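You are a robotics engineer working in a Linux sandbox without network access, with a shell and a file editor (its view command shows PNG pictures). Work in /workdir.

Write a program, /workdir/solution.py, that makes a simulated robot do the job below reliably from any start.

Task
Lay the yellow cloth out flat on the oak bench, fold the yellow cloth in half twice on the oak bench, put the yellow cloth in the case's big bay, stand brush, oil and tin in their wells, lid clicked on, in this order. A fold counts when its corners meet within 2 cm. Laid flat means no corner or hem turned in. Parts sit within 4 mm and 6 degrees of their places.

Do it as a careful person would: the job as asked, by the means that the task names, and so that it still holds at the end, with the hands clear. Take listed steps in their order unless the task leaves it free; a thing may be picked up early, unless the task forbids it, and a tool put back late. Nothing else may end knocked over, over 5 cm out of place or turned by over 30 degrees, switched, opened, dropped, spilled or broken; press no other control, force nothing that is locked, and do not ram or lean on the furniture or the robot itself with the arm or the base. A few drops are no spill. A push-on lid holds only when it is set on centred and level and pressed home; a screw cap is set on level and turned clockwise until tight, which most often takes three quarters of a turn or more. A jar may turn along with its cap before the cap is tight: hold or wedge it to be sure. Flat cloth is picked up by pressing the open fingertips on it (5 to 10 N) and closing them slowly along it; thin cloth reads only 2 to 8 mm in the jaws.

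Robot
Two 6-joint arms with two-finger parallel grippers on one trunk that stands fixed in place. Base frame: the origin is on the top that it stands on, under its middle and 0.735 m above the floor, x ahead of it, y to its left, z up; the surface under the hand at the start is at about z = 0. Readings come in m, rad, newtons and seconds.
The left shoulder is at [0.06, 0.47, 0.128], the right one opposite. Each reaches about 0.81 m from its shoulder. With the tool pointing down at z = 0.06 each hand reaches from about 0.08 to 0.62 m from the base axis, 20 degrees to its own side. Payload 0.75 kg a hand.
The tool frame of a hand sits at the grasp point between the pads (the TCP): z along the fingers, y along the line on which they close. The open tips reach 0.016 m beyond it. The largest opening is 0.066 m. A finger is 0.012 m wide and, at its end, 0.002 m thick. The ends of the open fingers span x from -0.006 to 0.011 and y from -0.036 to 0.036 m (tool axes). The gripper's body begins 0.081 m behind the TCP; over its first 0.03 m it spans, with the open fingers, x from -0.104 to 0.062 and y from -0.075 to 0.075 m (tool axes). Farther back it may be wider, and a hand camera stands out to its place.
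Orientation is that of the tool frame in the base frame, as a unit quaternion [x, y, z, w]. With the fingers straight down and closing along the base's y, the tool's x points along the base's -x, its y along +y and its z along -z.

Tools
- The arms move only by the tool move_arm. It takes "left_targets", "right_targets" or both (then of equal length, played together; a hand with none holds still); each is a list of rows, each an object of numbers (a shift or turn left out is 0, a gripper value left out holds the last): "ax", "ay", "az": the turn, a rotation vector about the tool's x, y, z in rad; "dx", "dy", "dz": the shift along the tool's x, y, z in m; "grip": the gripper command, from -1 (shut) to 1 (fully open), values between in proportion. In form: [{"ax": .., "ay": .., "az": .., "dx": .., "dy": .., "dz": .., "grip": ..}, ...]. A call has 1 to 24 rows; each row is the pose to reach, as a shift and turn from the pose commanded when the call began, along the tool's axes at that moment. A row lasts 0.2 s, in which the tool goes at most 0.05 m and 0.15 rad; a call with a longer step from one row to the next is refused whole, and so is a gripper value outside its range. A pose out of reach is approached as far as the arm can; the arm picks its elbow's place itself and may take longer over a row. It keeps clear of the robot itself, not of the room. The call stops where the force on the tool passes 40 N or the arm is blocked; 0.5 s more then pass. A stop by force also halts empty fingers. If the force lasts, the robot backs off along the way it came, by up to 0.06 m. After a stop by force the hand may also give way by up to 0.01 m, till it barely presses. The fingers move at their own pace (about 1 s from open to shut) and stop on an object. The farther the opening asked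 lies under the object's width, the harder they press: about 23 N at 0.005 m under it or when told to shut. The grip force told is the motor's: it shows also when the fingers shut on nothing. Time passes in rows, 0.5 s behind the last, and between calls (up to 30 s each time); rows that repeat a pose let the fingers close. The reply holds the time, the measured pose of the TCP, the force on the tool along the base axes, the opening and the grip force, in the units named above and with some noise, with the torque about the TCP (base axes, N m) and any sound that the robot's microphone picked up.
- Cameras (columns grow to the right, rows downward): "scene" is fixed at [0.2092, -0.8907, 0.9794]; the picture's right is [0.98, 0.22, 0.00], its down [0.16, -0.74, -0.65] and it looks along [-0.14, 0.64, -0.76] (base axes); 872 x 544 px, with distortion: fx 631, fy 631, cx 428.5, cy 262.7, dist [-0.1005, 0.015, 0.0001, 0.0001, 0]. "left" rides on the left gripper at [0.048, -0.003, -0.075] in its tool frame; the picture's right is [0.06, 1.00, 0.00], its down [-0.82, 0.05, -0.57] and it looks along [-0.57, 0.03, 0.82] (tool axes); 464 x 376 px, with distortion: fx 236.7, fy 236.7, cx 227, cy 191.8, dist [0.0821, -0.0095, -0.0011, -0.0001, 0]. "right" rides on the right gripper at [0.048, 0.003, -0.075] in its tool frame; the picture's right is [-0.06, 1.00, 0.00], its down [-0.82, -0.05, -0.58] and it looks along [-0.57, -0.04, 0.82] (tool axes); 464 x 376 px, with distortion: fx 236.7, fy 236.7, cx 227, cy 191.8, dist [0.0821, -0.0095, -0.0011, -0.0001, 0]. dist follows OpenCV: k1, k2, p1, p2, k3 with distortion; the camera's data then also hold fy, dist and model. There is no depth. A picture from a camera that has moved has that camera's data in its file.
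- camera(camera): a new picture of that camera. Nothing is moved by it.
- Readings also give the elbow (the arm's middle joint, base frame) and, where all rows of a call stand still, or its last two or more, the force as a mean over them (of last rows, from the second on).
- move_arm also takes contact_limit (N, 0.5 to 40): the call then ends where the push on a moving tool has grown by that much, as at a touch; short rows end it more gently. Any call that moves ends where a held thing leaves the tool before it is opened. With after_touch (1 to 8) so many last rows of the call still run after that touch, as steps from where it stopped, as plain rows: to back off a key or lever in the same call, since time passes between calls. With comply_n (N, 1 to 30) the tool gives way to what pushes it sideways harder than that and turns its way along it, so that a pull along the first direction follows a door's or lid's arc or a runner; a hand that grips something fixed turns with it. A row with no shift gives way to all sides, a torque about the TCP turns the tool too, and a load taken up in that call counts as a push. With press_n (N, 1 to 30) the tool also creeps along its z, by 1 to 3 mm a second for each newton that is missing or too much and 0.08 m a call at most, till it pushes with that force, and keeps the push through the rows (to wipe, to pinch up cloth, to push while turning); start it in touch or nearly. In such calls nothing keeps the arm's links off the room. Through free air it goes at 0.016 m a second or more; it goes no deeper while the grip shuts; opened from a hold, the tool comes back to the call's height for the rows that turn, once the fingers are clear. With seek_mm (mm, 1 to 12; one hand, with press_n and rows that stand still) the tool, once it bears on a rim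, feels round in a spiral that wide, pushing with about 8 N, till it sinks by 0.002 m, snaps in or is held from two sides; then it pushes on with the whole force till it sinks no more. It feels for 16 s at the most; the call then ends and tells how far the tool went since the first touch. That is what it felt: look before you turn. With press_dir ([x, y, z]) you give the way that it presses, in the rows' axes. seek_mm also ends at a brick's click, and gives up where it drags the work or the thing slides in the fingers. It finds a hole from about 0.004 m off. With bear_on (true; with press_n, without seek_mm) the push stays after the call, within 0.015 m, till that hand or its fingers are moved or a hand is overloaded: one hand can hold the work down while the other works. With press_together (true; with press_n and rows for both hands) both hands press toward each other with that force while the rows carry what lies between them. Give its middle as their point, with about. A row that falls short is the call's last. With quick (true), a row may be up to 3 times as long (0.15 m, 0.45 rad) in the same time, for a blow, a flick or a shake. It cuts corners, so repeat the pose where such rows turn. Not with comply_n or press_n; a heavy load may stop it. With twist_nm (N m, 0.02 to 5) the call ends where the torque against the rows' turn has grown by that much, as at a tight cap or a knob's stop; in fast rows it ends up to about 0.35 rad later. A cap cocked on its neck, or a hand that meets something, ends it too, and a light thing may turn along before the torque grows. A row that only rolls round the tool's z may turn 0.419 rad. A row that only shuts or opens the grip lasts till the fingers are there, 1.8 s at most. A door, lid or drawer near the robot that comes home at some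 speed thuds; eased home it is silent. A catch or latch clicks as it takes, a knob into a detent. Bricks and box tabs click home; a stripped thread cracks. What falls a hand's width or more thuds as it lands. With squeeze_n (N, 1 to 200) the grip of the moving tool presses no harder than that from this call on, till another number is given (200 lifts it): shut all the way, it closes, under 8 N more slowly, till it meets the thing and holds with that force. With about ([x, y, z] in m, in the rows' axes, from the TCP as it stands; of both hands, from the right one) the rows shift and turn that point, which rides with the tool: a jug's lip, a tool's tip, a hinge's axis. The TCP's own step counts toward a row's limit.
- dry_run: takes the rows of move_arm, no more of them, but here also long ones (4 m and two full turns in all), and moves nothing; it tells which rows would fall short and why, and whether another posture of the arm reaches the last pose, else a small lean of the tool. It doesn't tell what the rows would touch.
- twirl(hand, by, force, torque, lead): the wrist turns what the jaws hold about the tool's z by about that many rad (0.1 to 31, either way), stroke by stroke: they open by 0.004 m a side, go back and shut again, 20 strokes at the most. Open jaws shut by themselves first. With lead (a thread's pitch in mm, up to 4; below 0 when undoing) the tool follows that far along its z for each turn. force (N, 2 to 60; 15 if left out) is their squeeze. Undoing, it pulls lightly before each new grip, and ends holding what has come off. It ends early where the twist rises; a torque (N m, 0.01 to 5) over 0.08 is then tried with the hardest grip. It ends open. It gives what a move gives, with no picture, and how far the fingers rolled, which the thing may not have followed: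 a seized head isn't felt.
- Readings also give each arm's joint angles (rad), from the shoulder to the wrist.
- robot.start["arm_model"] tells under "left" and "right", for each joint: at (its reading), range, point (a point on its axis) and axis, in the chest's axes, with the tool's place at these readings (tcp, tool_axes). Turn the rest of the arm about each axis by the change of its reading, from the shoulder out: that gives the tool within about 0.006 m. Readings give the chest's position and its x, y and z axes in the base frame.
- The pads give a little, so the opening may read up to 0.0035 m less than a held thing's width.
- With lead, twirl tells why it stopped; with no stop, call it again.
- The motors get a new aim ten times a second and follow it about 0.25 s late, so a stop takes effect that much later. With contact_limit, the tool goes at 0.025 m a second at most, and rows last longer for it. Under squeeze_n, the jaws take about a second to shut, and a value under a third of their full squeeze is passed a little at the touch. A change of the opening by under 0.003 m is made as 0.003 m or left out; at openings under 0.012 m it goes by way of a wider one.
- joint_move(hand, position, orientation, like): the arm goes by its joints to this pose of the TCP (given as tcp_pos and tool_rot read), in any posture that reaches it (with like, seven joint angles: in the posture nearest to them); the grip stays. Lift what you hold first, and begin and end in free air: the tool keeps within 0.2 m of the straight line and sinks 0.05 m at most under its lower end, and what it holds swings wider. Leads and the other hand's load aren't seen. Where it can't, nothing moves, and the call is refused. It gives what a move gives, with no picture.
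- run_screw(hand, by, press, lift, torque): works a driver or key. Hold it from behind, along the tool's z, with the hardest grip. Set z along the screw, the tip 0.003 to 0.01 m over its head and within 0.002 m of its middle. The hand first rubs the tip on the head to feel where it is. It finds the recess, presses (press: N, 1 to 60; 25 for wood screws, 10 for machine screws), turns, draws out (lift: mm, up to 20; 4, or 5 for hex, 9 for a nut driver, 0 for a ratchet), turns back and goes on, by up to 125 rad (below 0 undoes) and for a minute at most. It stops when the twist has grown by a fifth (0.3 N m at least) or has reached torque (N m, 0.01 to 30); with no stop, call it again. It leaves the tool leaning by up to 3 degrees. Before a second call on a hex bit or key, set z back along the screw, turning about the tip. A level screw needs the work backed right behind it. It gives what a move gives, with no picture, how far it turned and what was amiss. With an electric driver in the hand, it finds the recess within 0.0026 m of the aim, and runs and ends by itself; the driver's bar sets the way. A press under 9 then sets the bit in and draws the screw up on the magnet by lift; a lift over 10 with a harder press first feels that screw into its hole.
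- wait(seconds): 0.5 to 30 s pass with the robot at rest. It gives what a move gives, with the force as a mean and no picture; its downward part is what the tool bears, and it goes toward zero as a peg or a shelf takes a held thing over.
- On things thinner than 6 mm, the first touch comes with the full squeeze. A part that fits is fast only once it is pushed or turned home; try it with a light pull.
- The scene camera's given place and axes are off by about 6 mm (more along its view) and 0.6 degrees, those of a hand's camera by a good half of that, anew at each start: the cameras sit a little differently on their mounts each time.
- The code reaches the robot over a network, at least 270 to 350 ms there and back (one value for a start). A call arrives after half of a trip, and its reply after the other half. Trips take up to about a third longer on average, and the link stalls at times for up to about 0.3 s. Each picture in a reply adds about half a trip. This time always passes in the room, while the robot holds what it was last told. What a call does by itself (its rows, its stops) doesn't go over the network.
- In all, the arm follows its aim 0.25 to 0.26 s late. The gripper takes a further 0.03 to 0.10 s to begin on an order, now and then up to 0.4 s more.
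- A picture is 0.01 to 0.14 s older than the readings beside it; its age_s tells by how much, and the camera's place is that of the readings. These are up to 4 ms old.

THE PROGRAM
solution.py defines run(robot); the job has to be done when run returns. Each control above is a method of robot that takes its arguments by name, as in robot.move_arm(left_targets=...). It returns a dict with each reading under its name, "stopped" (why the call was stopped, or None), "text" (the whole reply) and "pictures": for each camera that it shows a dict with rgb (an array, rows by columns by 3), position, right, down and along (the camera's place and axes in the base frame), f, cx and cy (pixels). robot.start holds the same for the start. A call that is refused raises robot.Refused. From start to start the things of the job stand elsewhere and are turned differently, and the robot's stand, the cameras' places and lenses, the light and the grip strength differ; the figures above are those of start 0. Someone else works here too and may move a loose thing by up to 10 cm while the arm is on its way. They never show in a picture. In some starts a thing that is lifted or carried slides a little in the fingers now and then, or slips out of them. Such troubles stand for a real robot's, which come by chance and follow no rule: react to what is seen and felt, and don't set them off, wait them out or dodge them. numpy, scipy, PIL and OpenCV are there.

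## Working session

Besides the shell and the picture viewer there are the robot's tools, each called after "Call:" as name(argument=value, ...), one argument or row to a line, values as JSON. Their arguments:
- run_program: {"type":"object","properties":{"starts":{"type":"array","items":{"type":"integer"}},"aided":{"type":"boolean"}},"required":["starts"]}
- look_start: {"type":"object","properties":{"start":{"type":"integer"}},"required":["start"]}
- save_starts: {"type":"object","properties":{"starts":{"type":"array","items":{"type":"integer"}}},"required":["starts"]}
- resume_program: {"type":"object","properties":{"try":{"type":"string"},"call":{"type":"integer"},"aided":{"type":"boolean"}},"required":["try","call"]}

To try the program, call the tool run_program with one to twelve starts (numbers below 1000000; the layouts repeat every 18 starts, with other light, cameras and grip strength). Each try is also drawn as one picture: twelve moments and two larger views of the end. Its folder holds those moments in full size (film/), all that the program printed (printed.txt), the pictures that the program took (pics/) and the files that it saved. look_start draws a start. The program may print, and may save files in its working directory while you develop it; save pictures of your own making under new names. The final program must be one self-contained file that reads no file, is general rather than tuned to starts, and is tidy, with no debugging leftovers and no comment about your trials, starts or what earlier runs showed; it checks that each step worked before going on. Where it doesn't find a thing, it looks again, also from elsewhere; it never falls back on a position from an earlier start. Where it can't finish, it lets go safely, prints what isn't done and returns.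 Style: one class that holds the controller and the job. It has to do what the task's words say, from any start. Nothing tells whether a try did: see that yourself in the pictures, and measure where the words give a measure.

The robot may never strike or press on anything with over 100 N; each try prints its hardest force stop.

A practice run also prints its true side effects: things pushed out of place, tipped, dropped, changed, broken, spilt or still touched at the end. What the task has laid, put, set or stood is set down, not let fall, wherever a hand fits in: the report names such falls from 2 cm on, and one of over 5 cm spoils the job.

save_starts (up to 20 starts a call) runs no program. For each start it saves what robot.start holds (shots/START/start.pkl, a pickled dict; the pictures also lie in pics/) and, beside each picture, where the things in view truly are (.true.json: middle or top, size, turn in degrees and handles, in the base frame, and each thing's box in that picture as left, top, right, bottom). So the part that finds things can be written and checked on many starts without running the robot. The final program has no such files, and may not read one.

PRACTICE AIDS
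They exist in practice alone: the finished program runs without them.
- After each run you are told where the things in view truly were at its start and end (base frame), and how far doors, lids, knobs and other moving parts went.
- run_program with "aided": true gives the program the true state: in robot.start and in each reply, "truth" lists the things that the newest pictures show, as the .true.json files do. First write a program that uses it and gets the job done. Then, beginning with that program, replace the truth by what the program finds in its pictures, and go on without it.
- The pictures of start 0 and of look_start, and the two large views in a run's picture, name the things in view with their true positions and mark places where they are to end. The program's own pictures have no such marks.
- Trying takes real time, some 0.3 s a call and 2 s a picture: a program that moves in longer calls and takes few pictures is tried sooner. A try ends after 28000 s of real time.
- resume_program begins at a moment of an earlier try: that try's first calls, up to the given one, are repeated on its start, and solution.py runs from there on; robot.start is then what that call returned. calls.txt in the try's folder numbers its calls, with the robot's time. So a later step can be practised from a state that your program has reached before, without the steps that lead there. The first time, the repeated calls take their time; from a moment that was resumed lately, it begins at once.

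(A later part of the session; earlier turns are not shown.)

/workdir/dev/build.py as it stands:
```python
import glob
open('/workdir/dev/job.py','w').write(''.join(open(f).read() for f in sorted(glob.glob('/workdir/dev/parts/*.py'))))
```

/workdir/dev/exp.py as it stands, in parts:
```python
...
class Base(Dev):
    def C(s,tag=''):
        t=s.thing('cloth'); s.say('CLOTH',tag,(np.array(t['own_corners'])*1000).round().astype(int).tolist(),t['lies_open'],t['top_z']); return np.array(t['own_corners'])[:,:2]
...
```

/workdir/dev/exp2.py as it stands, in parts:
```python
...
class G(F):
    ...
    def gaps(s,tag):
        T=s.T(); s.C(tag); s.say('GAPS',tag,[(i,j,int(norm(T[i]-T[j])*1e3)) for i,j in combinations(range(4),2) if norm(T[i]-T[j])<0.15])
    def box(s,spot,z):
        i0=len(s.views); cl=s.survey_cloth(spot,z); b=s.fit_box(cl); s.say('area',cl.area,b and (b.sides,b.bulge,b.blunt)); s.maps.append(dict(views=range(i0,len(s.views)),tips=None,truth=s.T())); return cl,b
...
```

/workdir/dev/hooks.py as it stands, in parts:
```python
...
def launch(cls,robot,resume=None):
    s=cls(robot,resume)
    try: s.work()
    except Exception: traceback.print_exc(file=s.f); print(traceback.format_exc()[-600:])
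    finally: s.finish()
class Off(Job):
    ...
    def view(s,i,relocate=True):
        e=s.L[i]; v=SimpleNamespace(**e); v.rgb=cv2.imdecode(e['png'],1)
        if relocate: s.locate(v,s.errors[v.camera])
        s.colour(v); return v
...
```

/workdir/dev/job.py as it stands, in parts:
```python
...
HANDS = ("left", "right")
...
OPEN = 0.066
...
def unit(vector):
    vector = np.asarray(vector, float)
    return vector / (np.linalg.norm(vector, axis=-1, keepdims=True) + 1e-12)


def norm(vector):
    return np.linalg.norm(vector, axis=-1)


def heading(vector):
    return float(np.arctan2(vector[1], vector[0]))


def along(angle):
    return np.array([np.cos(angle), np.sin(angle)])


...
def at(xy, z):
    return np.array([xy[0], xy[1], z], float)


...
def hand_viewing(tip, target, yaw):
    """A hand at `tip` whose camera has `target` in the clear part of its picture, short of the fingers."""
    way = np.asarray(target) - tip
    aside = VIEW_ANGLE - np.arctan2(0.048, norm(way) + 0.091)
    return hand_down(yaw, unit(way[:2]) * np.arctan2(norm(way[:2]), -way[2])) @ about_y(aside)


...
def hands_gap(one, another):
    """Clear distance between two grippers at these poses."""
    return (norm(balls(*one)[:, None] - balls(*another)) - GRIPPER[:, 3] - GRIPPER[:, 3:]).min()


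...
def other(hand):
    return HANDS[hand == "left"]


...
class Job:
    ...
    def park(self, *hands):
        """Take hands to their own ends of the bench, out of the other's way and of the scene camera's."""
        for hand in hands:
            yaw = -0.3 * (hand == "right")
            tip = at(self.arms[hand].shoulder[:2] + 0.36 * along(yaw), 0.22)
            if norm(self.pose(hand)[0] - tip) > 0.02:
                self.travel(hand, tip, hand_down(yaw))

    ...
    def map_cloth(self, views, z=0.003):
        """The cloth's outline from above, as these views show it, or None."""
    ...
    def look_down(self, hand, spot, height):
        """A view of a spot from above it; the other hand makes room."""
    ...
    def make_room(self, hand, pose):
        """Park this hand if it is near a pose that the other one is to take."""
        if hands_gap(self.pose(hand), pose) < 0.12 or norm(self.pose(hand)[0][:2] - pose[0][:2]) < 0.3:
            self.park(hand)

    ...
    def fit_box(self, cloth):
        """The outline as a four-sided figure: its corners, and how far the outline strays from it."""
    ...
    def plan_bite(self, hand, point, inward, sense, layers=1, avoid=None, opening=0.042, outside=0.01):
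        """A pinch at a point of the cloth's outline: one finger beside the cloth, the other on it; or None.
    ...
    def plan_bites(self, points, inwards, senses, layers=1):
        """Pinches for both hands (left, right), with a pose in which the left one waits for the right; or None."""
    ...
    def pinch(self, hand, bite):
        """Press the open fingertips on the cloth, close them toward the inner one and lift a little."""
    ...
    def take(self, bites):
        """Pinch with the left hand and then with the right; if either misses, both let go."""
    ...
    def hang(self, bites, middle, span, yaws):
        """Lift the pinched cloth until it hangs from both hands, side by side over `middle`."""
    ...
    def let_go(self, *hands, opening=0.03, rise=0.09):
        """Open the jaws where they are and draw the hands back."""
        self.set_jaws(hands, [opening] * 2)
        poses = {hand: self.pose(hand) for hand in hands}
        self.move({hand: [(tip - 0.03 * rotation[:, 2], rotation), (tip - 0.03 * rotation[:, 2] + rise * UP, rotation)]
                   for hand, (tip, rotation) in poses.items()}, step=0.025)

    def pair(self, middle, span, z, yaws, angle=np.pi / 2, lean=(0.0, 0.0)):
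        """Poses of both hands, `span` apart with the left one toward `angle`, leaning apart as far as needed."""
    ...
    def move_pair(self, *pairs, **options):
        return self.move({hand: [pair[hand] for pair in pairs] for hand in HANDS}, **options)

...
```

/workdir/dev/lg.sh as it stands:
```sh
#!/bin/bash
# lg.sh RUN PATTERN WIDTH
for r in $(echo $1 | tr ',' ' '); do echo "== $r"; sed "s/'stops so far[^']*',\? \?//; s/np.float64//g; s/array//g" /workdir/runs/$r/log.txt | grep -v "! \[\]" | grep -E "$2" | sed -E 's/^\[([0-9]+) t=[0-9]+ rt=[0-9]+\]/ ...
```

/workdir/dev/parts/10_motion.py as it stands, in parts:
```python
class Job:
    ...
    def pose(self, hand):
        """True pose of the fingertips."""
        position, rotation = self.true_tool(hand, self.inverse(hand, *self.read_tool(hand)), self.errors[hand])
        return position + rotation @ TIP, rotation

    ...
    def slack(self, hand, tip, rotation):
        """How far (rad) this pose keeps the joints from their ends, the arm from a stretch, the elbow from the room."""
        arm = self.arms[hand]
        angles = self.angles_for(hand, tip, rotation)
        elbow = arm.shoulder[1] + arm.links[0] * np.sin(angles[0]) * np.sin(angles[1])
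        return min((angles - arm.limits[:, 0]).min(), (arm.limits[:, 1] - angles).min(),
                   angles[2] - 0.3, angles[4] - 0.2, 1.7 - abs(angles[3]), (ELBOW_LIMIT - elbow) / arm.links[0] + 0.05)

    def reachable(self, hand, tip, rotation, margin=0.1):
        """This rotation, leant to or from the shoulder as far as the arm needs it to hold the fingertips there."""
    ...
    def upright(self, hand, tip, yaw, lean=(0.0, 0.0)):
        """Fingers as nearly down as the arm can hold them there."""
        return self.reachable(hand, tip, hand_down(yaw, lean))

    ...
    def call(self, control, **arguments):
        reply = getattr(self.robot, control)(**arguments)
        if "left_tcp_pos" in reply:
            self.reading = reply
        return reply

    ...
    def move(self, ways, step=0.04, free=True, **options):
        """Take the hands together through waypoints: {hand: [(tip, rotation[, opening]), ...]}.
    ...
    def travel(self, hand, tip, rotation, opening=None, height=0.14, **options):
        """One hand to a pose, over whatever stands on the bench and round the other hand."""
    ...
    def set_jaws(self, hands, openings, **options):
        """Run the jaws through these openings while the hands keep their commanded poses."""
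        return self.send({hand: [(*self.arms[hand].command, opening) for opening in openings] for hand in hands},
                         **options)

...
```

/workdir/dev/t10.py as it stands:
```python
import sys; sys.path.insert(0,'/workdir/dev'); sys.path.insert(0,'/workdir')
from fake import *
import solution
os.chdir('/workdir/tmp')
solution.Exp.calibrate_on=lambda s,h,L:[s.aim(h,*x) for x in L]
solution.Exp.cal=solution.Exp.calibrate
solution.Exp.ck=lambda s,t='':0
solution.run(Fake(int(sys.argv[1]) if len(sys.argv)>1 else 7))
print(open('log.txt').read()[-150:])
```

```bash
cd /workdir; dev/lg.sh 032_start7 "." 230 | sed -n '/^99/,$p' | head -90; cat dev/exp.py | head -30
```

```text
99   pic 16 left look_down ([[0.193, 0.2, 0.004], [0.191, -0.104, 0.006], [0.494, -0.106, 0.003], [0.496, 0.195, 0.001]], 0.96)
99 CLOTH  [[193, 200, 4], [191, -104, 6], [494, -106, 3], [496, 195, 1]] 0.96 0.012
99 area 0.09633843821956158 (([0.3105, 0.3104, 0.3114, 0.3133]), (0.007306309589573708), ([0.001 , 0.0076, 0.0097, 0.0115]))
99 CHECKPOINT survey 99
103 pinch left [0.49   0.1841] yaw -0.8 tilt 0.0 True 0.0018 corner dist [278. 389. 277.   4.]
108 pinch right [ 0.4867 -0.0943] yaw 0.77 tilt 0.0 True 0.0018 corner dist [388. 269.   5. 256.]
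109 CLOTH hang [[404, 228, 60], [413, -60, 52], [437, -62, 332], [439, 209, 338]] 0.14 0.352
113   pic 17 left corner_ahead ([[0.325, 0.229, 0.001], [0.347, -0.076, 0.001], [0.175, -0.069, 0.139], [0.176, 0.215, 0.141]], 0.54)
113 corner left [0.3229 0.2259] True 1.801022119316084
114   pic 18 right corner_ahead ([[0.325, 0.229, 0.001], [0.347, -0.076, 0.001], [0.175, -0.069, 0.139], [0.176, 0.215, 0.141]], 0.54)
114 corner right [ 0.3452 -0.0773] True 1.8079378427884127
114 CLOTH half [[325, 229, 1], [347, -76, 1], [175, -69, 139], [176, 215, 141]] 0.54 0.153
116 CLOTH down [[322, 228, 1], [350, -77, 1], [328, -63, 13], [306, 214, 9]] 0.46 0.023
118 CLOTH fold1 [[322, 229, 1], [350, -77, 1], [343, -75, 2], [327, 219, 1]] 0.5 0.018
118 GAPS fold1 [(0, 3, 11), (1, 2, 7)]
119   pic 19 scene survey_cloth ([[0.322, 0.229, 0.001], [0.35, -0.077, 0.001], [0.343, -0.075, 0.002], [0.327, 0.219, 0.001]], 0.5)
122   pic 20 left look_down ([[0.322, 0.229, 0.001], [0.35, -0.077, 0.001], [0.343, -0.075, 0.002], [0.327, 0.219, 0.001]], 0.5)
124   pic 21 left look_down ([[0.322, 0.229, 0.001], [0.35, -0.077, 0.001], [0.343, -0.075, 0.002], [0.327, 0.219, 0.001]], 0.5)
124 area 0.04749529388160094 (([0.3161, 0.1483, 0.3076, 0.1594]), (0.008210601957828686), ([0.0021, 0.0007, 0.0092, 0.0153]))
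124 CHECKPOINT fold1 124
124 ends [([ 0.3446, -0.0812]), ([ 0.209 , -0.1006])]
128 pinch left [ 0.3344 -0.077 ] yaw -1.96 tilt 0.3 True 0.0021 corner dist [297.  13.   6. 286.]
133 pinch right [ 0.2156 -0.0918] yaw -0.64 tilt 0.0 True 0.0021 corner dist [313.  97.  93. 306.]
134 CLOTH hang [[451, 98, 47], [444, 62, 330], [448, 58, 334], [455, 112, 70]] 0.08 0.347
138   pic 22 left corner_ahead ([[0.344, 0.09, 0.008], [0.188, 0.067, 0.143], [0.193, 0.063, 0.147], [0.314, 0.115, 0.012]], 0.29)
138 corner left [0.3169 0.1139] True 2.305908386208727
139   pic 23 right corner_ahead ([[0.344, 0.09, 0.008], [0.188, 0.067, 0.143], [0.193, 0.063, 0.147], [0.314, 0.115, 0.012]], 0.28)
139 corner right [ 0.3411 -0.0469] True 2.1611701055536425
139 CLOTH half [[344, 90, 8], [188, 67, 143], [193, 63, 147], [314, 115, 12]] 0.28 0.166
141 CLOTH down [[344, 91, 5], [296, 100, 9], [302, 97, 12], [314, 115, 12]] 0.27 0.037
142    ! ["right hand out of reach, approached as far as the arm can: row 1 (row 1: the arm can't take that pose from this posture; short by 0.0 m and 0.087 rad)"]
143 CLOTH fold2 [[354, 121, 4], [306, 136, 1], [316, 146, 2], [324, 145, 11]] 0.29 0.037
143 GAPS fold2 [(0, 1, 50), (0, 2, 45), (0, 3, 39), (1, 2, 14), (1, 3, 22), (2, 3, 12)]
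144   pic 24 scene survey_cloth ([[0.354, 0.121, 0.004], [0.306, 0.136, 0.001], [0.316, 0.146, 0.002], [0.324, 0.145, 0.011]], 0.29)
147   pic 25 left look_down ([[0.354, 0.121, 0.004], [0.306, 0.136, 0.001], [0.316, 0.146, 0.002], [0.324, 0.145, 0.011]], 0.29)
149   pic 26 left look_down ([[0.354, 0.121, 0.004], [0.306, 0.136, 0.001], [0.316, 0.146, 0.002], [0.324, 0.145, 0.011]], 0.29)
149 area 0.026646542696020924 (([0.1679, 0.1498, 0.173 , 0.1757]), (0.01715696994091564), ([0.0063, 0.0103, 0.0034, 0.0257]))
149 CHECKPOINT fold2 149
155 pinch right [0.3384 0.0671] yaw 1.73 tilt 0.3 False 0.0 corner dist [ 90. 113. 119. 116.]
155 END
from hooks import *
class Base(Dev):
    def C(s,tag=''):
        t=s.thing('cloth'); s.say('CLOTH',tag,(np.array(t['own_corners'])*1000).round().astype(int).tolist(),t['lies_open'],t['top_z']); return np.array(t['own_corners'])[:,:2]
    def T(s): return np.array(s.thing('cloth')['own_corners'])
    def pdir(s,h):
        out=unit(s.pose(h)[0][:2]-s.arms[h].shoulder[:2]); return (s.arms[h].command[1].T@unit(at(-0.3*out,-1))).tolist()
    def pinch(s,h,xy,R,opening=0.055,press=8):
        s.travel(h,at(xy,0.025),R,opening,height=0.05)
        r=s.go(h,(at(xy,0.008),R),step=0.006)
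        s.set_jaws([h],[opening]*5+list(np.linspace(opening,0,int(opening/0.007)+1))[1:]+[0],press_n=press,press_dir=s.pdir(h)); s.st(h,'closed')
        s.go(h,(at(xy,0.016),R),(at(xy,0.016),R))
        return s.opening(h)>0.0005
```

```bash
cd /workdir; python3 dev/show.py 032_start7 "[16,17,20,22,23,25]" 3 464
```

```text
(no output)
```

View /workdir/tmp/a.png

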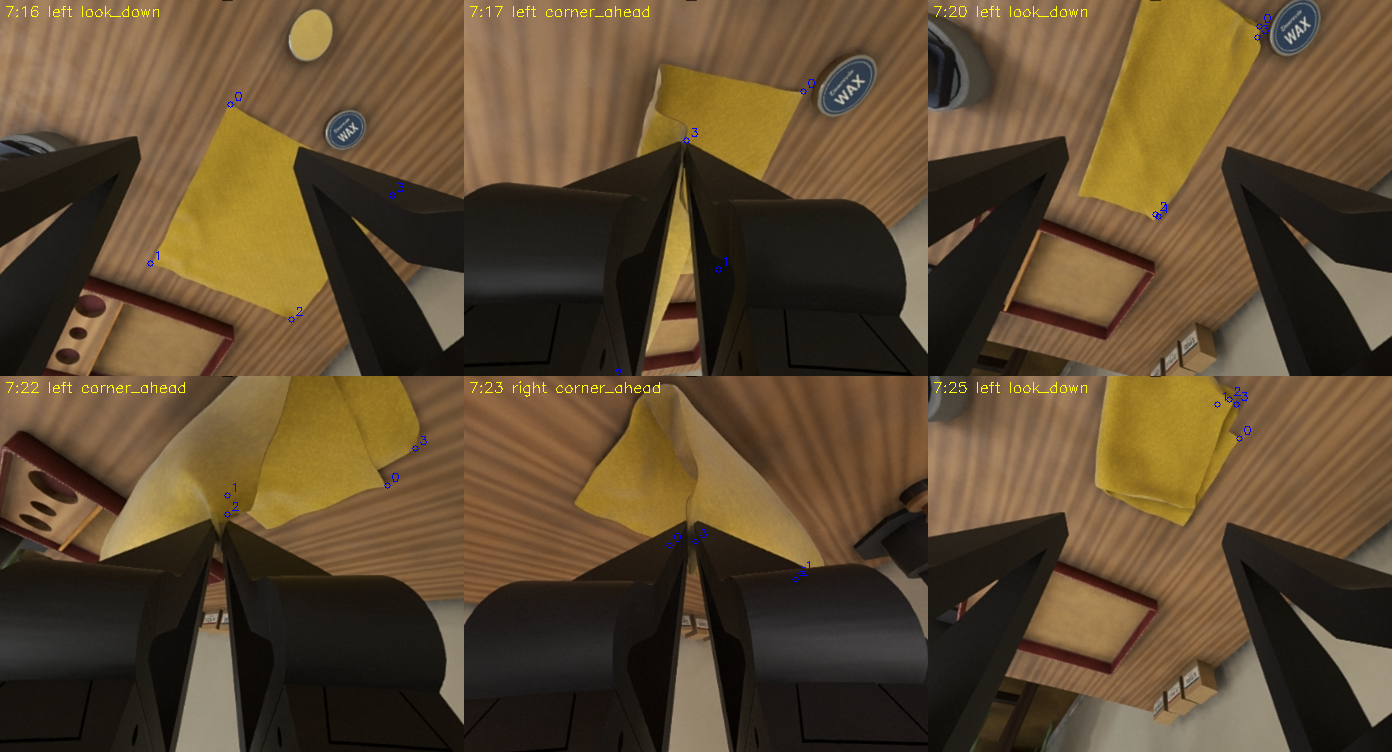

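```bash
cd /workdir; cat >> dev/exp2.py <<'EOF'
class K(H):
    def strip(s,views=(19,20,21),run='032_start7'):
        o=Off(run); V=[o.view(i) for i in views]; cl=s.map_cloth(V,0.005); return cl,s.fit_box(cl)
    def duo(s,tips,yaws,leans):
        """poses for both hands at given tips, leaning apart as needed"""
        ax=unit((tips[0]-tips[1])[:2])
        for apart in np.arange(0,.75,.1):
            P={h:(t,s.upright(h,t,yaws[i],leans[i]-sg*apart*ax)) for i,(h,t,sg) in enumerate(zip(HANDS,tips,(1,-1)))}
            if hands_gap(*P.values())>.02: break
        return P
    def closeup(s,h,p,yaw,z=0.07):
        tip=at(p-0.02*along(yaw),z); R=s.reachable(h,tip,hand_viewing(tip,at(p,0),yaw)); s.make_room(other(h),(tip,R)); s.travel(h,tip,R,OPEN); s.pic(h,'close')
EOF
cat > solution.py <<'EOF'
import sys; sys.path.insert(0,'/workdir/dev')
from exp2 import *
class Exp(K):
    def work(s):
        s.maps=[]; s.feet={}
        cl,b=s.strip(); s.say(b.corners,b.tips,s.arms['left'].limits)
        c=b.corners; A,B,A2,B2=[c[np.argmax(c@d)] for d in ([1,-1],[-1,-1],[1,1],[-1,1])]
        fwd=unit(A2+B2-A-B); out=np.array([fwd[1],-fwd[0]]); h0=heading(fwd)
        bites=s.plan_bites([A,B],(h0+np.pi/4,h0-np.pi/4),(-1,-1),2)
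        s.say(bites)
        if not s.take(bites): return
        G0=np.array([bites.left.grip,bites.right.grip]); 
        G1=np.array([A2-0.012*fwd-0.011*out,B2-0.012*fwd+0.011*out])
        y0=np.array([bites.left.yaw,bites.right.yaw]); y1=y0+[-np.pi/2,np.pi/2]
        span0=np.array([A-0.018*out,B+0.018*out])
        way=[]
        for sh,z in ((0.03,.035),(.15,.065),(.3,.1),(.5,.125),(.7,.1),(.85,.065),(.96,.035),(1,.015)):
            tips=[at(g,z) for g in G0+sh*(G1-G0)]
            way.append(s.duo(tips,y0+np.clip((sh-.1)/.7,0,1)*(y1-y0),[0.4*sh*along(h0-.75*np.pi),0.4*sh*along(h0-.25*np.pi)]))
            s.say(sh,[round(s.slack(h,*way[-1][h]),2) for h in HANDS],hands_gap(*way[-1].values()),[way[-1][h][1][:,2] for h in HANDS])
        s.move_pair(*way[:4],step=0.02); s.C('top'); s.pic('scene')
        s.move_pair(*way[4:],step=0.015); s.C('down'); [s.st(h) for h in HANDS]; s.pic('left'); s.pic('right')
        s.set_jaws(HANDS,[0.03]*2); s.C('open'); s.pic('left'); s.pic('right')
        s.let_go(*HANDS); s.gaps('fold2')
        s.closeup('left',A2,-2.0); s.closeup('left',B2,-0.8)
        s.box(np.array([0.26,0.15]),0.008); s.ck('fold2')
def run(robot): launch(Exp,robot,'/workdir/runs/032_start7/ck_124.pkl')
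EOF
python3 dev/build.py; python3 dev/t10.py; cat tmp/log.txt | cut -c1-250 | head -40
```

```text
Traceback (most recent call last):
  File "/workdir/dev/hooks.py", line 62, in launch
    try: s.work()
         ~~~~~~^^
  File "/workdir/solution.py", line 11, in work
    if not s.take(bites): return
           ~~~~~~^^^^^^^
  File "/workdir/dev/job.py", line 985, in take
    self.make_room("right", (at(bites.left.spot, 0.05), bites.left.rotation))
                                ^^^^^^^^^^
AttributeError: 'NoneType' object has no attribute 'left'

 0.05), bites.left.rotation))
                                ^^^^^^^^^^
AttributeError: 'NoneType' object has no attribute 'left'
[124 t=0 rt=1] END

[124 t=0 rt=1] [[ 0.1805  0.2192]
 [ 0.2077 -0.0957]
 [ 0.355  -0.0783]
 [ 0.3396  0.2289]] [[ 0.1814  0.2169]
 [ 0.209  -0.1006]
 [ 0.3446 -0.0812]
 [ 0.3226  0.2231]] [[-3.0543  3.0543]
 [-1.6193  1.4175]
 [-0.1609  2.9109]
 [-3.0543  3.0543]
 [-1.8326  2.1991]
 [-3.0543  3.0543]]
[124 t=0 rt=1] None
Traceback (most recent call last):
  File "/workdir/dev/hooks.py", line 62, in launch
    try: s.work()
         ~~~~~~^^
  File "/workdir/solution.py", line 11, in work
    if not s.take(bites): return
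           ~~~~~~^^^^^^^
  File "/workdir/dev/job.py", line 985, in take
    self.make_room("right", (at(bites.left.spot, 0.05), bites.left.rotation))
                                ^^^^^^^^^^
AttributeError: 'NoneType' object has no attribute 'left'
[124 t=0 rt=1] END
```

```bash
cd /workdir; ls runs | tail -32 | tr '\n' ' '; for r in $(grep -l "fold2" runs/*/log.txt | cut -d/ -f2); do dev/lg.sh $r "CLOTH (hang|half|down|fold)|GAPS|pinch" 150 | tail -9; done
```

```text
014_start7 015_start2 016_start4 017_start14 018_start2 019_start4 020_start14 021_start2 022_start4 023_start14 024_start2 025_start2 026_start2 027_start14 028_start2 029_start14 030_start14 030_start2 030_start7 031_start2 032_start0 032_start1 032_start13 032_start14 032_start15 032_start2 032_start20 032_start3 032_start4 032_start5 032_start6 032_start7 == 011_start7
68   pic 2 left pinched ([[0.085, 0.223, 0.002], [0.091, -0.087, 0.001], [0.398, -0.061, 0.007], [0.349, 0.238, 0.013]], 0.92)
73   pic 3 right pinched ([[0.079, 0.214, 0.005], [0.116, -0.094, 0.001], [0.381, -0.071, 0.007], [0.349, 0.233, 0.013]], 0.87)
89   pic 8 right pinched ([[0.397, 0.18, 0.001], [0.358, -0.096, 0.001], [0.378, -0.109, 0.007], [0.363, 0.197, 0.001]], 0.48)
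== 012_start7
94   pic 1 left pinched ([[0.414, 0.154, 0.001], [0.379, -0.065, 0.001], [0.404, -0.061, 0.008], [0.383, 0.176, 0.001]], 0.4)
== 028_start2
109 pinch left [0.476  0.1774] yaw -0.81 tilt 0.0 True 0.0015 corner dist [407. 279.  17. 276.]
115 pinch right [ 0.4694 -0.111 ] yaw 0.76 tilt 0.0 True 0.0022 corner dist [273.  10. 263. 381.]
117 CLOTH hang [[400, -89, 51], [419, -69, 347], [417, 201, 357], [382, 209, 63]] 0.16 0.359
121 CLOTH half [[347, -89, 2], [136, -66, 121], [135, 200, 135], [304, 199, 1]] 0.65 0.135
123 CLOTH down [[407, -93, 3], [336, -165, 42], [330, 93, 32], [262, 169, 7]] 0.51 0.043
125 CLOTH fold1 [[406, -93, 3], [342, -170, 15], [359, 119, 10], [262, 169, 7]] 0.53 0.028
125 GAPS fold1 [(0, 1, 100), (2, 3, 109)]
109 GAPS fold1 [(0, 3, 62), (1, 2, 103)]
121 pinch left [0.258  0.0169] yaw -2.55 tilt 0.0 True 0.0019 corner dist [262.  24.  71. 304.]
124 pinch right [0.1748 0.0335] yaw -0.98 tilt 0.45 False 0.0416 corner dist [420. 216. 200. 473.]
126 CLOTH fold2 [[336, 282, 1], [251, -12, 1], [329, 38, 13], [304, 336, 9]] 0.49 0.035
126 GAPS fold2 [(0, 3, 63), (1, 2, 93)]
143 pinch right [0.3158 0.142 ] yaw 1.24 tilt 0.45 True 0.003 corner dist [137. 162.  94. 186.]
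146 CLOTH hang [[192, -59, 1], [261, -173, 3], [159, -344, 165], [296, -203, 79]] 0.32 0.224
146 GAPS hang [(0, 1, 133), (1, 3, 88)]
150 GAPS bay [(0, 1, 130), (1, 3, 70), (2, 3, 118)]
121 CLOTH half [[323, -95, 1], [171, -55, 151], [171, 209, 160], [324, 201, 8]] 0.5 0.16
127 CLOTH half [[341, -92, 2], [174, -55, 151], [174, 211, 157], [342, 204, 8]] 0.55 0.157
133 CLOTH half [[331, -89, 2], [172, -55, 149], [171, 210, 157], [328, 208, 8]] 0.52 0.157
137 CLOTH fold1 [[346, -92, 2], [200, -90, 24], [201, 194, 13], [324, 206, 8]] 0.51 0.033
137 GAPS fold1 [(0, 1, 147), (2, 3, 123)]
147 pinch left [ 0.3327 -0.0864] yaw -1.73 tilt 0.3 True 0.0018 corner dist [  9. 104. 295. 286.]
149 pinch right [ 0.2041 -0.098 ] yaw -0.66 tilt 0.3 False 0.039 corner dist [177. 200. 438. 428.]
152 CLOTH fold2 [[339, -61, 14], [217, -92, 19], [202, 194, 13], [324, 206, 8]] 0.49 0.028
152 GAPS fold2 [(0, 1, 125), (2, 3, 122)]
118 GAPS fold1 [(0, 3, 11), (1, 2, 7)]
128 pinch left [ 0.3344 -0.077 ] yaw -1.96 tilt 0.3 True 0.0021 corner dist [297.  13.   6. 286.]
133 pinch right [ 0.2156 -0.0918] yaw -0.64 tilt 0.0 True 0.0021 corner dist [313.  97.  93. 306.]
134 CLOTH hang [[451, 98, 47], [444, 62, 330], [448, 58, 334], [455, 112, 70]] 0.08 0.347
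139 CLOTH half [[344, 90, 8], [188, 67, 143], [193, 63, 147], [314, 115, 12]] 0.28 0.166
141 CLOTH down [[344, 91, 5], [296, 100, 9], [302, 97, 12], [314, 115, 12]] 0.27 0.037
143 CLOTH fold2 [[354, 121, 4], [306, 136, 1], [316, 146, 2], [324, 145, 11]] 0.29 0.037
143 GAPS fold2 [(0, 1, 50), (0, 2, 45), (0, 3, 39), (1, 2, 14), (1, 3, 22), (2, 3, 12)]
155 pinch right [0.3384 0.0671] yaw 1.73 tilt 0.3 False 0.0 corner dist [ 90. 113. 119. 116.]
```

```bash
cd /workdir; cat > dev/exp3.py <<'EOF'
from exp2 import *
class L(K):
    def setup(s):
        s.maps=[]; s.feet={}
        cl,b=s.strip(); c=b.tips
        s.A,s.B,s.A2,s.B2=[c[np.argmax(c@d)] for d in ([1,-1],[-1,-1],[1,1],[-1,1])]
        s.B=np.array([.204,-.098])
        s.fwd=unit(s.A2+s.B2-s.A-s.B); s.out=np.array([s.fwd[1],-s.fwd[0]]); s.h0=heading(s.fwd)
    def soft_go(s,*hands,opening=0.014):
        s.set_jaws(hands,[opening]*2); s.C('opened')
        P={h:s.pose(h) for h in hands}
        s.move({h:[(t-0.025*R[:,2]+0.005*UP,R),(t-0.03*R[:,2]+0.08*UP,R)] for h,(t,R) in P.items()},step=0.012)
    def under2(s,bites,span,inset):
        if not s.take(bites): return
        swing=np.pi/2-heading(bites.left.grip-bites.right.grip); back,y=0.16,0.0
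        yaws={'left':bites.left.yaw+swing,'right':bites.right.yaw+swing}; s.say('yaws',yaws,'span',norm(bites.left.grip-bites.right.grip))
        s.C('taken'); s.hang(bites,np.array([back+.3,y]),span,yaws); s.gaps('hang'); s.pic('scene')
        stages=[(0.37,0.34),(0.32,0.3),(0.25,0.27),(0.18,0.25),(0.09,0.205),(0.0,0.15),(0.035,0.14)]
        s.move_pair(*[s.pair(np.array([back+x,y]),span,z,yaws) for x,z in stages],step=0.02); s.gaps('half'); s.pic('left'); s.pic('right'); s.pic('scene')
        T=s.T(); T=T[T[:,2].argsort()[:2]].mean(0)[:2]
        target=T-inset-[0,span/2]; start=np.array([back+.035,y])
        s.move_pair(*[s.pair(start+sh*(target-start),span,z,yaws) for sh,z in ((0.35,0.125),(0.6,0.1),(0.82,0.06),(0.96,0.03))],step=.02)
        s.move_pair(s.pair(target,span,0.016,yaws),step=.01); s.gaps('down'); [s.st(h) for h in HANDS]; s.say([s.pose(h)[1][:,2] for h in HANDS])
        s.soft_go(*HANDS); s.gaps('fold2'); s.park('right'); s.look_down('left',target-[.06,0],0.2); s.ck('fold2')
EOF
cat > solution.py <<'EOF'
import sys; sys.path.insert(0,'/workdir/dev')
from exp3 import *
class Exp(L):
    def work(s):
        s.setup()
        bites=s.plan_bites([s.A,s.B+0.024*s.out],(s.h0+np.pi/4+.25,s.h0),(1,-1),2); s.say(bites)
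        s.under2(bites,0.105,np.array([.015,.012]))
def run(robot): launch(Exp,robot,'/workdir/runs/032_start7/ck_124.pkl')
EOF
python3 dev/t10.py; cat tmp/log.txt | cut -c1-250 | head -40
```

```text
=1]   pic 4 left look_down ([[0.174, 0.025, 0.001], [0.156, -0.068, 0.001], [0.34, -0.016, 0.001], [0.203, 0.177, 0.001]], 0.37)
[158 t=111 rt=1] END

[124 t=0 rt=1] namespace(left=namespace(spot=array([ 0.3347, -0.0763]), grip=array([ 0.316 , -0.0669]), inward=2.678044860231606, yaw=-2.0343441201530834, rotation=array([[ 0.3932,  0.8888, -0.2356],
       [ 0.8102, -0.456 , -0.3683],
       [-0.4348, -0.046 , -0.8994]]), opening=0.042, tilt=0.45, layers=2, waiting=(array([ 0.316 , -0.0669,  0.025 ]), array([[ 0.397 ,  0.7303, -0.5559],
       [ 0.6256, -0.6585, -0.4183],
       [-0.6715, -0.1817, -0.7183]]))), right=namespace(spot=array([ 0.2271, -0.0853]), grip=array([ 0.2256, -0.0644]), inward=1.6426466968341578, yaw=0.07185037003926142, rotation=array([[-0.8989, -0.0822,  0.4304],
       [-0.0541,  0.9956,  0.0771],
       [-0.4348,  0.046 , -0.8994]]), opening=0.042, tilt=0.45, layers=2), cost=1.06)
[125 t=3 rt=1]    ! ['']
[126 t=7 rt=1]    ! ['']
[127 t=12 rt=1]    ! ['']
[128 t=17 rt=1]    ! ['']
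[129 t=21 rt=1]    ! ['']
[130 t=25 rt=1]    ! ['']
[131 t=29 rt=1]    ! ['']
[131 t=29 rt=1] pinch left [ 0.3347 -0.0763] yaw -2.03 tilt 0.45 True 0.002 corner dist [483. 536. 358. 430.]
[132 t=33 rt=1]    ! ['']
[133 t=38 rt=1]    ! ['']
[134 t=41 rt=1]    ! ['']
[135 t=44 rt=1]    ! ['']
[136 t=47 rt=1]    ! ['']
[137 t=50 rt=1]    ! ['']
[137 t=50 rt=1] pinch right [ 0.2271 -0.0853] yaw 0.07 tilt 0.45 True 0.002 corner dist [118.  97. 272. 245.]
[137 t=50 rt=1] yaws {'left': -0.43584897610181006, 'right': 1.6703455140905348} span 0.09035783920190077
[137 t=50 rt=1] CLOTH taken [[174, 25, 1], [156, -68, 1], [340, -16, 1], [203, 177, 1]] 0.37 0.047
[138 t=54 rt=1]    ! ['']
[139 t=59 rt=1]    ! ['']
[139 t=59 rt=1] CLOTH hang [[174, 25, 1], [156, -68, 1], [340, -16, 1], [203, 177, 1]] 0.37 0.047
[139 t=59 rt=1] GAPS hang [(0, 1, 94)]
[140 t=59 rt=1]   pic 0 scene - ([[0.174, 0.025, 0.001], [0.156, -0.068, 0.001], [0.34, -0.016, 0.001], [0.203, 0.177, 0.001]], 0.37)
[141 t=63 rt=1]    ! ['']
[142 t=67 rt=1]    ! ['']
[143 t=71 rt=1]    ! ['']
[143 t=71 rt=1] CLOTH half [[174, 25, 1], [156, -68, 1], [340, -16, 1], [203, 177, 1]] 0.37 0.047
[143 t=71 rt=1] GAPS half [(0, 1, 94)]
[144 t=71 rt=1]   pic 1 left - ([[0.174, 0.025, 0.001], [0.156, -0.068, 0.001], [0.34, -0.016, 0.001], [0.203, 0.177, 0.001]], 0.37)
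[145 t=71 rt=1]   pic 2 right - ([[0.174, 0.025, 0.001], [0.156, -0.068, 0.001], [0.34, -0.016, 0.001], [0.203, 0.177, 0.001]], 0.37)
[146 t=71 rt=1]   pic 3 scene - ([[0.174, 0.025, 0.001], [0.156, -0.068, 0.001], [0.34, -0.016, 0.001], [0.203, 0.177, 0.001]], 0.37)
[147 t=75 rt=1]    ! ['']
[148 t=78 rt=1]    ! ['']
[149 t=82 rt=1]    ! ['']
```

```bash
cd /workdir; cat >> dev/exp3.py <<'EOF'
    def P(s,x,y,z,yaw=np.pi/2,h='right'):
        t=np.array([x,y,z]); return (t,s.upright(h,t,yaw))
    def under1(s,opening=0.042,outside=0.01):
        s.park('left')
        bite=s.plan_bite('right',(s.A+s.B)/2,s.h0,-1,2,opening=opening,outside=outside)
        if not s.pinch('right',bite): return
        back,y=0.17,-0.03; g=bite.grip; y0=bite.yaw; y1=np.pi/2
        s.go('right',*[s.P(*(g+sh*([back+.3,y]-g)),z,y0+sh*(y1-y0)) for sh,z in ((0,.05),(.1,.13),(.35,.22),(.7,.3),(1,.34))],step=.03)
        s.gaps('hang'); s.pic('scene')
        stages=[(0.37,0.34),(0.32,0.3),(0.25,0.27),(0.18,0.25),(0.09,0.205),(0.0,0.15),(0.035,0.14)]
        s.go('right',*[s.P(back+x,y,z) for x,z in stages],step=.02); s.gaps('half'); s.pic('right'); s.pic('scene')
        T=s.T(); T=T[T[:,2].argsort()[:2]].mean(0)[:2]
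        target=T-[.022,.071]; start=np.array([back+.035,y])
        s.go('right',*[s.P(*(start+sh*(target-start)),z) for sh,z in ((0.35,0.125),(0.6,0.1),(0.82,0.06),(0.96,0.03))],step=.02)
        s.go('right',s.P(*target,0.016),step=.01); s.gaps('down'); s.st('right'); s.pic('right')
        s.soft_go('right'); s.gaps('fold2'); s.look_down('right',target-[.06,0],0.2); s.ck('fold2')
    def to_bay(s,p,inward,opening=0.05,outside=0.01):
        bite=s.plan_bite('right',p,inward,-1,4,opening=opening,outside=outside)
        if s.pinch('right',bite):
            s.go('right',(at(bite.grip-[.03,0],.1),bite.rotation),s.P(.24,-.05,.22),s.P(.21,-.29,.22),step=0.025); s.call('wait',seconds=1.0); s.gaps('hang'); s.pic('scene')
            s.go('right',s.P(.21,-.29,.16),s.P(.27,-.29,.09),s.P(.33,-.29,.035),s.P(.345,-.29,.02),step=0.015); s.soft_go('right'); s.gaps('bay')
            s.look_down('right',np.array([.287,-.29]),0.2); s.ck('bay')
EOF
cat > solution.py <<'EOF'
import sys; sys.path.insert(0,'/workdir/dev')
from exp3 import *
class Exp(L):
    def work(s):
        s.setup()
        s.under1()
def run(robot): launch(Exp,robot,'/workdir/runs/032_start7/ck_124.pkl')
EOF
python3 dev/t10.py; grep -c tight tmp/log.txt
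```

```text
=1]   pic 4 right look_down ([[0.174, 0.025, 0.001], [0.156, -0.068, 0.001], [0.34, -0.016, 0.001], [0.203, 0.177, 0.001]], 0.37)
[144 t=55 rt=1] END

1
```

Call:
resume_program(
  try="032_start7",
  call=124,
  aided=true,
)

```text
start 7: the program ran to its end; ended at 307 s after 18 calls; force stops 0; side effects: none; picture: runs/033_start7/film.png
truly, at the start (base frame, m): yellow cloth middle [0.212, 0.015, 0.014], its own corners [[0.174, 0.025, 0.001], [0.156, -0.068, 0.001], [0.34, -0.016, 0.001], [0.203, 0.177, 0.001]], 37% lying open; oak bench top [0.225, 0.035, 0.0], turned -90.0 degrees; case's big bay top [0.287, -0.29, 0.005], turned -90.0 degrees; small wax tin middle [0.245, 0.31, 0.013], turned -106.0 degrees; small oil bottle middle [0.242, 0.413, 0.04], turned 41.0 degrees; round polish brush middle [0.06, 0.328, 0.032], turned -37.0 degrees; small wax tin lid middle [0.359, 0.243, 0.006], turned 74.0 degrees; small carton of corners middle [0.59, -0.481, 0.025], turned -86.0 degrees; small carton of zip pulls middle [0.59, -0.403, 0.029], turned -90.0 degrees; small carton of sliders middle [0.59, -0.325, 0.033], turned -93.0 degrees; care case middle [0.24, -0.29, 0.016], turned -90.0 degrees; small carton of toggles middle [0.59, 0.331, 0.025], turned -85.0 degrees
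truly, at the end (base frame, m): yellow cloth middle [0.289, -0.029, 0.013], its own corners [[0.374, -0.023, 0.001], [0.295, -0.03, 0.007], [0.338, -0.042, 0.016], [0.321, 0.039, 0.012]], 22% lying open; oak bench top [0.225, 0.035, 0.0], turned -90.0 degrees; case's big bay top [0.287, -0.29, 0.005], turned -90.0 degrees; small wax tin middle [0.245, 0.31, 0.013], turned -106.0 degrees; small oil bottle middle [0.242, 0.413, 0.04], turned 41.0 degrees; round polish brush middle [0.06, 0.328, 0.032], turned -37.0 degrees; small wax tin lid middle [0.359, 0.243, 0.006], turned 74.0 degrees; small carton of clasps middle [0.59, 0.409, 0.029], turned -93.0 degrees; small carton of key rings middle [0.59, 0.565, 0.025], turned -86.0 degrees; small carton of toggles middle [0.59, 0.331, 0.025], turned -85.0 degrees; care case middle [0.24, -0.29, 0.016], turned -90.0 degrees
```

```bash
cd /workdir; dev/lg.sh 033_start7 "GAPS|CLOTH|pinch|!|tight" 170; python3 dev/show.py 033_start7 all 3 464
```

```text
== 033_start7
129 pinch right [ 0.2735 -0.0786] yaw 0.07 tilt 0.0 True 0.0024 corner dist [295.  59.  62. 286.]
130 CLOTH hang [[438, 23, 29], [498, -23, 320], [488, -29, 333], [483, 39, 59]] 0.08 0.352
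130 GAPS hang [(0, 3, 56), (1, 2, 17)]
133 CLOTH half [[373, -22, 1], [234, -13, 102], [227, -31, 137], [321, 39, 12]] 0.2 0.16
133 GAPS half [(0, 3, 80), (1, 2, 39), (1, 3, 135)]
137 CLOTH down [[374, -22, 1], [294, -28, 5], [333, -49, 10], [321, 39, 12]] 0.21 0.045
137 GAPS down [(0, 1, 80), (0, 2, 49), (0, 3, 81), (1, 2, 44), (1, 3, 72), (2, 3, 88)]
139 CLOTH opened [[374, -23, 1], [294, -29, 7], [333, -46, 15], [321, 39, 11]] 0.21 0.046
140 CLOTH fold2 [[374, -23, 1], [295, -30, 7], [338, -42, 16], [321, 39, 12]] 0.22 0.046
140 GAPS fold2 [(0, 1, 79), (0, 2, 43), (0, 3, 82), (1, 2, 45), (1, 3, 73), (2, 3, 82)]
```

View /workdir/tmp/a.png

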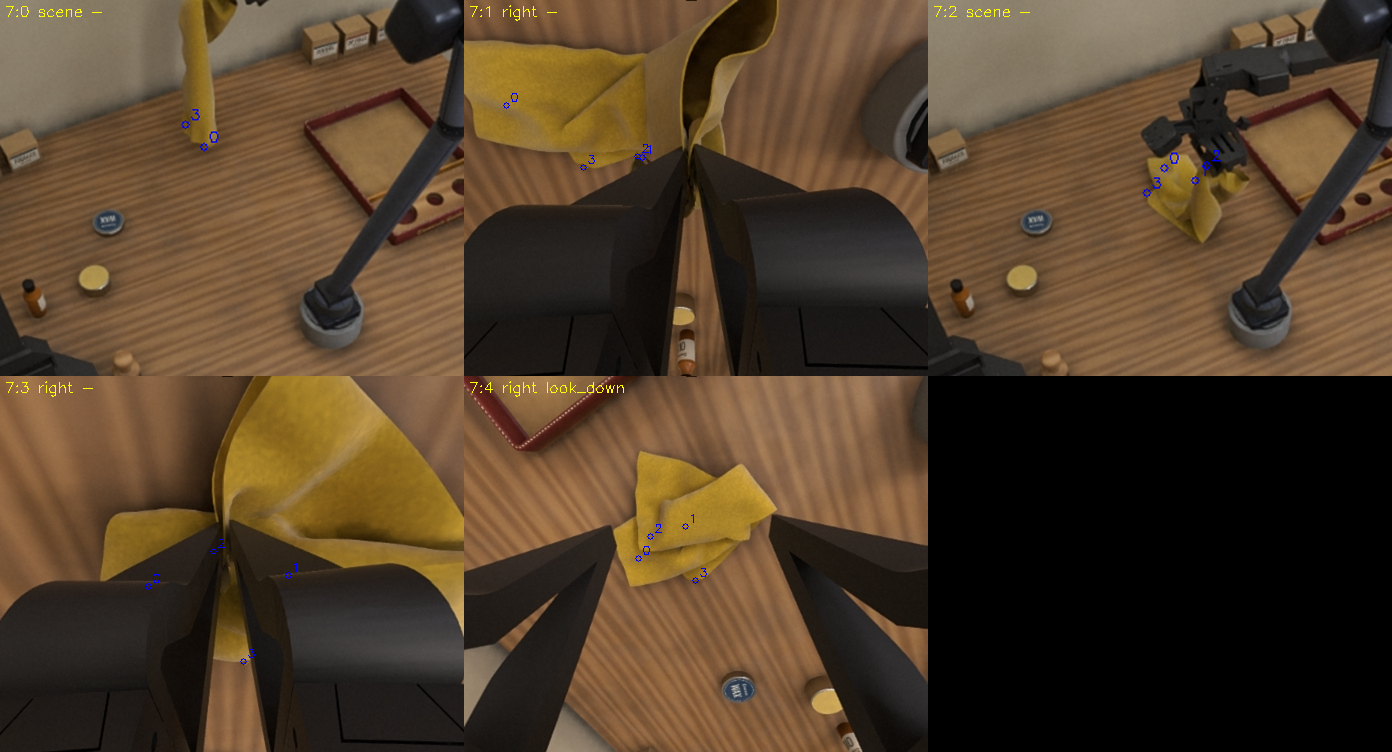

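```bash
cd /workdir; cat >> dev/exp3.py <<'EOF'
    def classic(s,bites,G1,dyaw,leans,peak=0.125):
        s.say(bites.left.yaw,bites.left.tilt,bites.right.yaw,bites.right.tilt)
        if not s.take(bites): return
        G0=np.array([bites.left.grip,bites.right.grip]); y0=np.array([bites.left.yaw,bites.right.yaw]); y1=y0+dyaw
        way=[]
        for sh,z in ((0.03,.28),(.15,.52),(.3,.8),(.5,1),(.7,.8),(.85,.52),(.96,.28),(1,.13)):
            tips=[at(g,z*peak) for g in G0+sh*(G1-G0)]
            way.append(s.duo(tips,y0+np.clip((sh-.1)/.7,0,1)*(y1-y0),[(1-sh)*a+sh*b for a,b in leans]))
        s.say([(round(min(s.slack(h,*w[h]) for h in HANDS),2),round(hands_gap(*w.values()),3)) for w in way],[way[-1][h][1][:,2] for h in HANDS])
        s.move_pair(*way[:4],step=0.02); s.C('top'); s.pic('scene')
        s.move_pair(*way[4:],step=0.015); s.C('down'); [s.st(h) for h in HANDS]; s.pic('left'); s.pic('right')
        s.soft_go(*HANDS); s.gaps('fold2'); s.park('right')
        s.closeup('left',(s.A2+s.B2)/2,-1.57,0.09); s.look_down('left',(s.A2+s.B2)/2-0.06*s.fwd,0.2); s.ck('fold2')
EOF
cat > solution.py <<'EOF'
import sys; sys.path.insert(0,'/workdir/dev')
from exp3 import *
class Exp(L):
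    def work(s):
        s.setup(); f,o=s.fwd,s.out
        bites=s.plan_bites([s.A+0.012*f,s.B+0.012*f],(s.h0+np.pi/2,s.h0-np.pi/2),(1,1),2)
        G1=np.array([s.A2-0.012*f-0.018*o,s.B2-0.012*f+0.018*o])
        s.classic(bites,G1,np.zeros(2),[(-.2*f,-.7*f),(.2*f,.2*f)])
def run(robot): launch(Exp,robot,'/workdir/runs/032_start7/ck_124.pkl')
EOF
python3 dev/t10.py; grep -v "! \[''\]" tmp/log.txt | cut -c1-300 | head
```

```text
t=1]   pic 4 left look_down ([[0.174, 0.025, 0.001], [0.156, -0.068, 0.001], [0.34, -0.016, 0.001], [0.203, 0.177, 0.001]], 0.37)
[153 t=93 rt=1] END

[124 t=0 rt=1] -1.4989459567556358 0.3 1.6426466968341575 0.45
[131 t=28 rt=1] pinch left [ 0.3328 -0.07  ] yaw -1.5 tilt 0.3 True 0.002 corner dist [483. 534. 356. 432.]
[137 t=50 rt=1] pinch right [ 0.2141 -0.0852] yaw 1.64 tilt 0.45 True 0.002 corner dist [113.  76. 257. 250.]
[137 t=50 rt=1] [(np.float64(0.15), np.float64(0.022)), (np.float64(0.46), np.float64(0.025)), (np.float64(0.72), np.float64(0.02)), (np.float64(0.66), np.float64(0.026)), (np.float64(0.19), np.float64(0.023)), (np.float64(0.13), np.float64(0.024)), (np.float64(0.16), np.float64(0.023)), (np.float64
[139 t=59 rt=1] CLOTH top [[174, 25, 1], [156, -68, 1], [340, -16, 1], [203, 177, 1]] 0.37 0.047
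[140 t=59 rt=1]   pic 0 scene - ([[0.174, 0.025, 0.001], [0.156, -0.068, 0.001], [0.34, -0.016, 0.001], [0.203, 0.177, 0.001]], 0.37)
[142 t=66 rt=1] CLOTH down [[174, 25, 1], [156, -68, 1], [340, -16, 1], [203, 177, 1]] 0.37 0.047
[142 t=66 rt=1]  left [0.3766 0.3098 0.0532] off [ 71.1 100.   36.9] F [-0.7, -1.1, -0.8] open 0.002 0.1
[142 t=66 rt=1]  right [-0.0333  0.2195 -0.0161] off [-233.6   13.3  -32.4] F [-0.1, 0.3, -0.3] open 0.002 0.1
[143 t=66 rt=1]   pic 1 left - ([[0.174, 0.025, 0.001], [0.156, -0.068, 0.001], [0.34, -0.016, 0.001], [0.203, 0.177, 0.001]], 0.37)
```

Call:
resume_program(
  try="032_start7",
  call=124,
  aided=true,
)

```text
start 7: the program ran to its end; ended at 317 s after 22 calls; force stops 0; side effects: none; picture: runs/034_start7/film.png
truly, at the start (base frame, m): yellow cloth middle [0.212, 0.015, 0.014], its own corners [[0.174, 0.025, 0.001], [0.156, -0.068, 0.001], [0.34, -0.016, 0.001], [0.203, 0.177, 0.001]], 37% lying open; oak bench top [0.225, 0.035, 0.0], turned -90.0 degrees; case's big bay top [0.287, -0.29, 0.005], turned -90.0 degrees; small wax tin middle [0.245, 0.31, 0.013], turned -106.0 degrees; small oil bottle middle [0.242, 0.413, 0.04], turned 41.0 degrees; round polish brush middle [0.06, 0.328, 0.032], turned -37.0 degrees; small wax tin lid middle [0.359, 0.243, 0.006], turned 74.0 degrees; small carton of corners middle [0.59, -0.481, 0.025], turned -86.0 degrees; small carton of zip pulls middle [0.59, -0.403, 0.029], turned -90.0 degrees; small carton of sliders middle [0.59, -0.325, 0.033], turned -93.0 degrees; care case middle [0.24, -0.29, 0.016], turned -90.0 degrees; small carton of toggles middle [0.59, 0.331, 0.025], turned -85.0 degrees
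truly, at the end (base frame, m): yellow cloth middle [0.269, 0.176, 0.007], its own corners [[0.317, 0.235, 0.001], [0.313, 0.19, 0.004], [0.309, 0.216, 0.037], [0.335, 0.22, 0.001]], 24% lying open; oak bench top [0.225, 0.035, 0.0], turned -90.0 degrees; case's big bay top [0.287, -0.29, 0.005], turned -90.0 degrees; small wax tin middle [0.245, 0.31, 0.013], turned -106.0 degrees; small oil bottle middle [0.242, 0.413, 0.04], turned 41.0 degrees; round polish brush middle [0.06, 0.328, 0.032], turned -37.0 degrees; small wax tin lid middle [0.359, 0.243, 0.006], turned 74.0 degrees; small carton of corners middle [0.59, -0.481, 0.025], turned -86.0 degrees; small carton of zip pulls middle [0.59, -0.403, 0.029], turned -90.0 degrees; small carton of sliders middle [0.59, -0.325, 0.033], turned -93.0 degrees; care case middle [0.24, -0.29, 0.016], turned -90.0 degrees; small carton of toggles middle [0.59, 0.331, 0.025], turned -85.0 degrees
```

```bash
cd /workdir; dev/lg.sh 034_start7 "GAPS|CLOTH|pinch|!|tight| off " 170; python3 dev/show.py 034_start7 all 3 464
```

```text
== 034_start7
128 pinch left [ 0.3328 -0.07  ] yaw -1.5 tilt 0.3 True 0.0032 corner dist [297.  11.  12. 287.]
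133 pinch right [ 0.2141 -0.0852] yaw 1.64 tilt 0.45 True 0.0018 corner dist [324.  79.  89. 317.]
134 CLOTH top [[319, 227, 1], [310, 59, 119], [314, 63, 132], [333, 215, 1]] 0.28 0.141
136 CLOTH down [[319, 233, 0], [305, 198, 20], [305, 205, 31], [335, 220, 0]] 0.23 0.038
136  left [0.3033 0.2075 0.0208] off [-2.3 -2.3  4.6] F [-1.5, 0.0, 4.4] open 0.0028 8.1
136  right [0.2083 0.206  0.0175] off [ 8.1 -0.3  1.3] F [3.2, 3.3, 2.7] open 0.0018 32.8
139 CLOTH opened [[319, 234, 1], [313, 199, 16], [308, 204, 32], [335, 220, 1]] 0.23 0.038
140 CLOTH fold2 [[317, 235, 1], [313, 190, 4], [309, 216, 37], [335, 220, 1]] 0.24 0.041
140 GAPS fold2 [(0, 1, 45), (0, 2, 41), (0, 3, 23), (1, 2, 42), (1, 3, 37), (2, 3, 44)]
```

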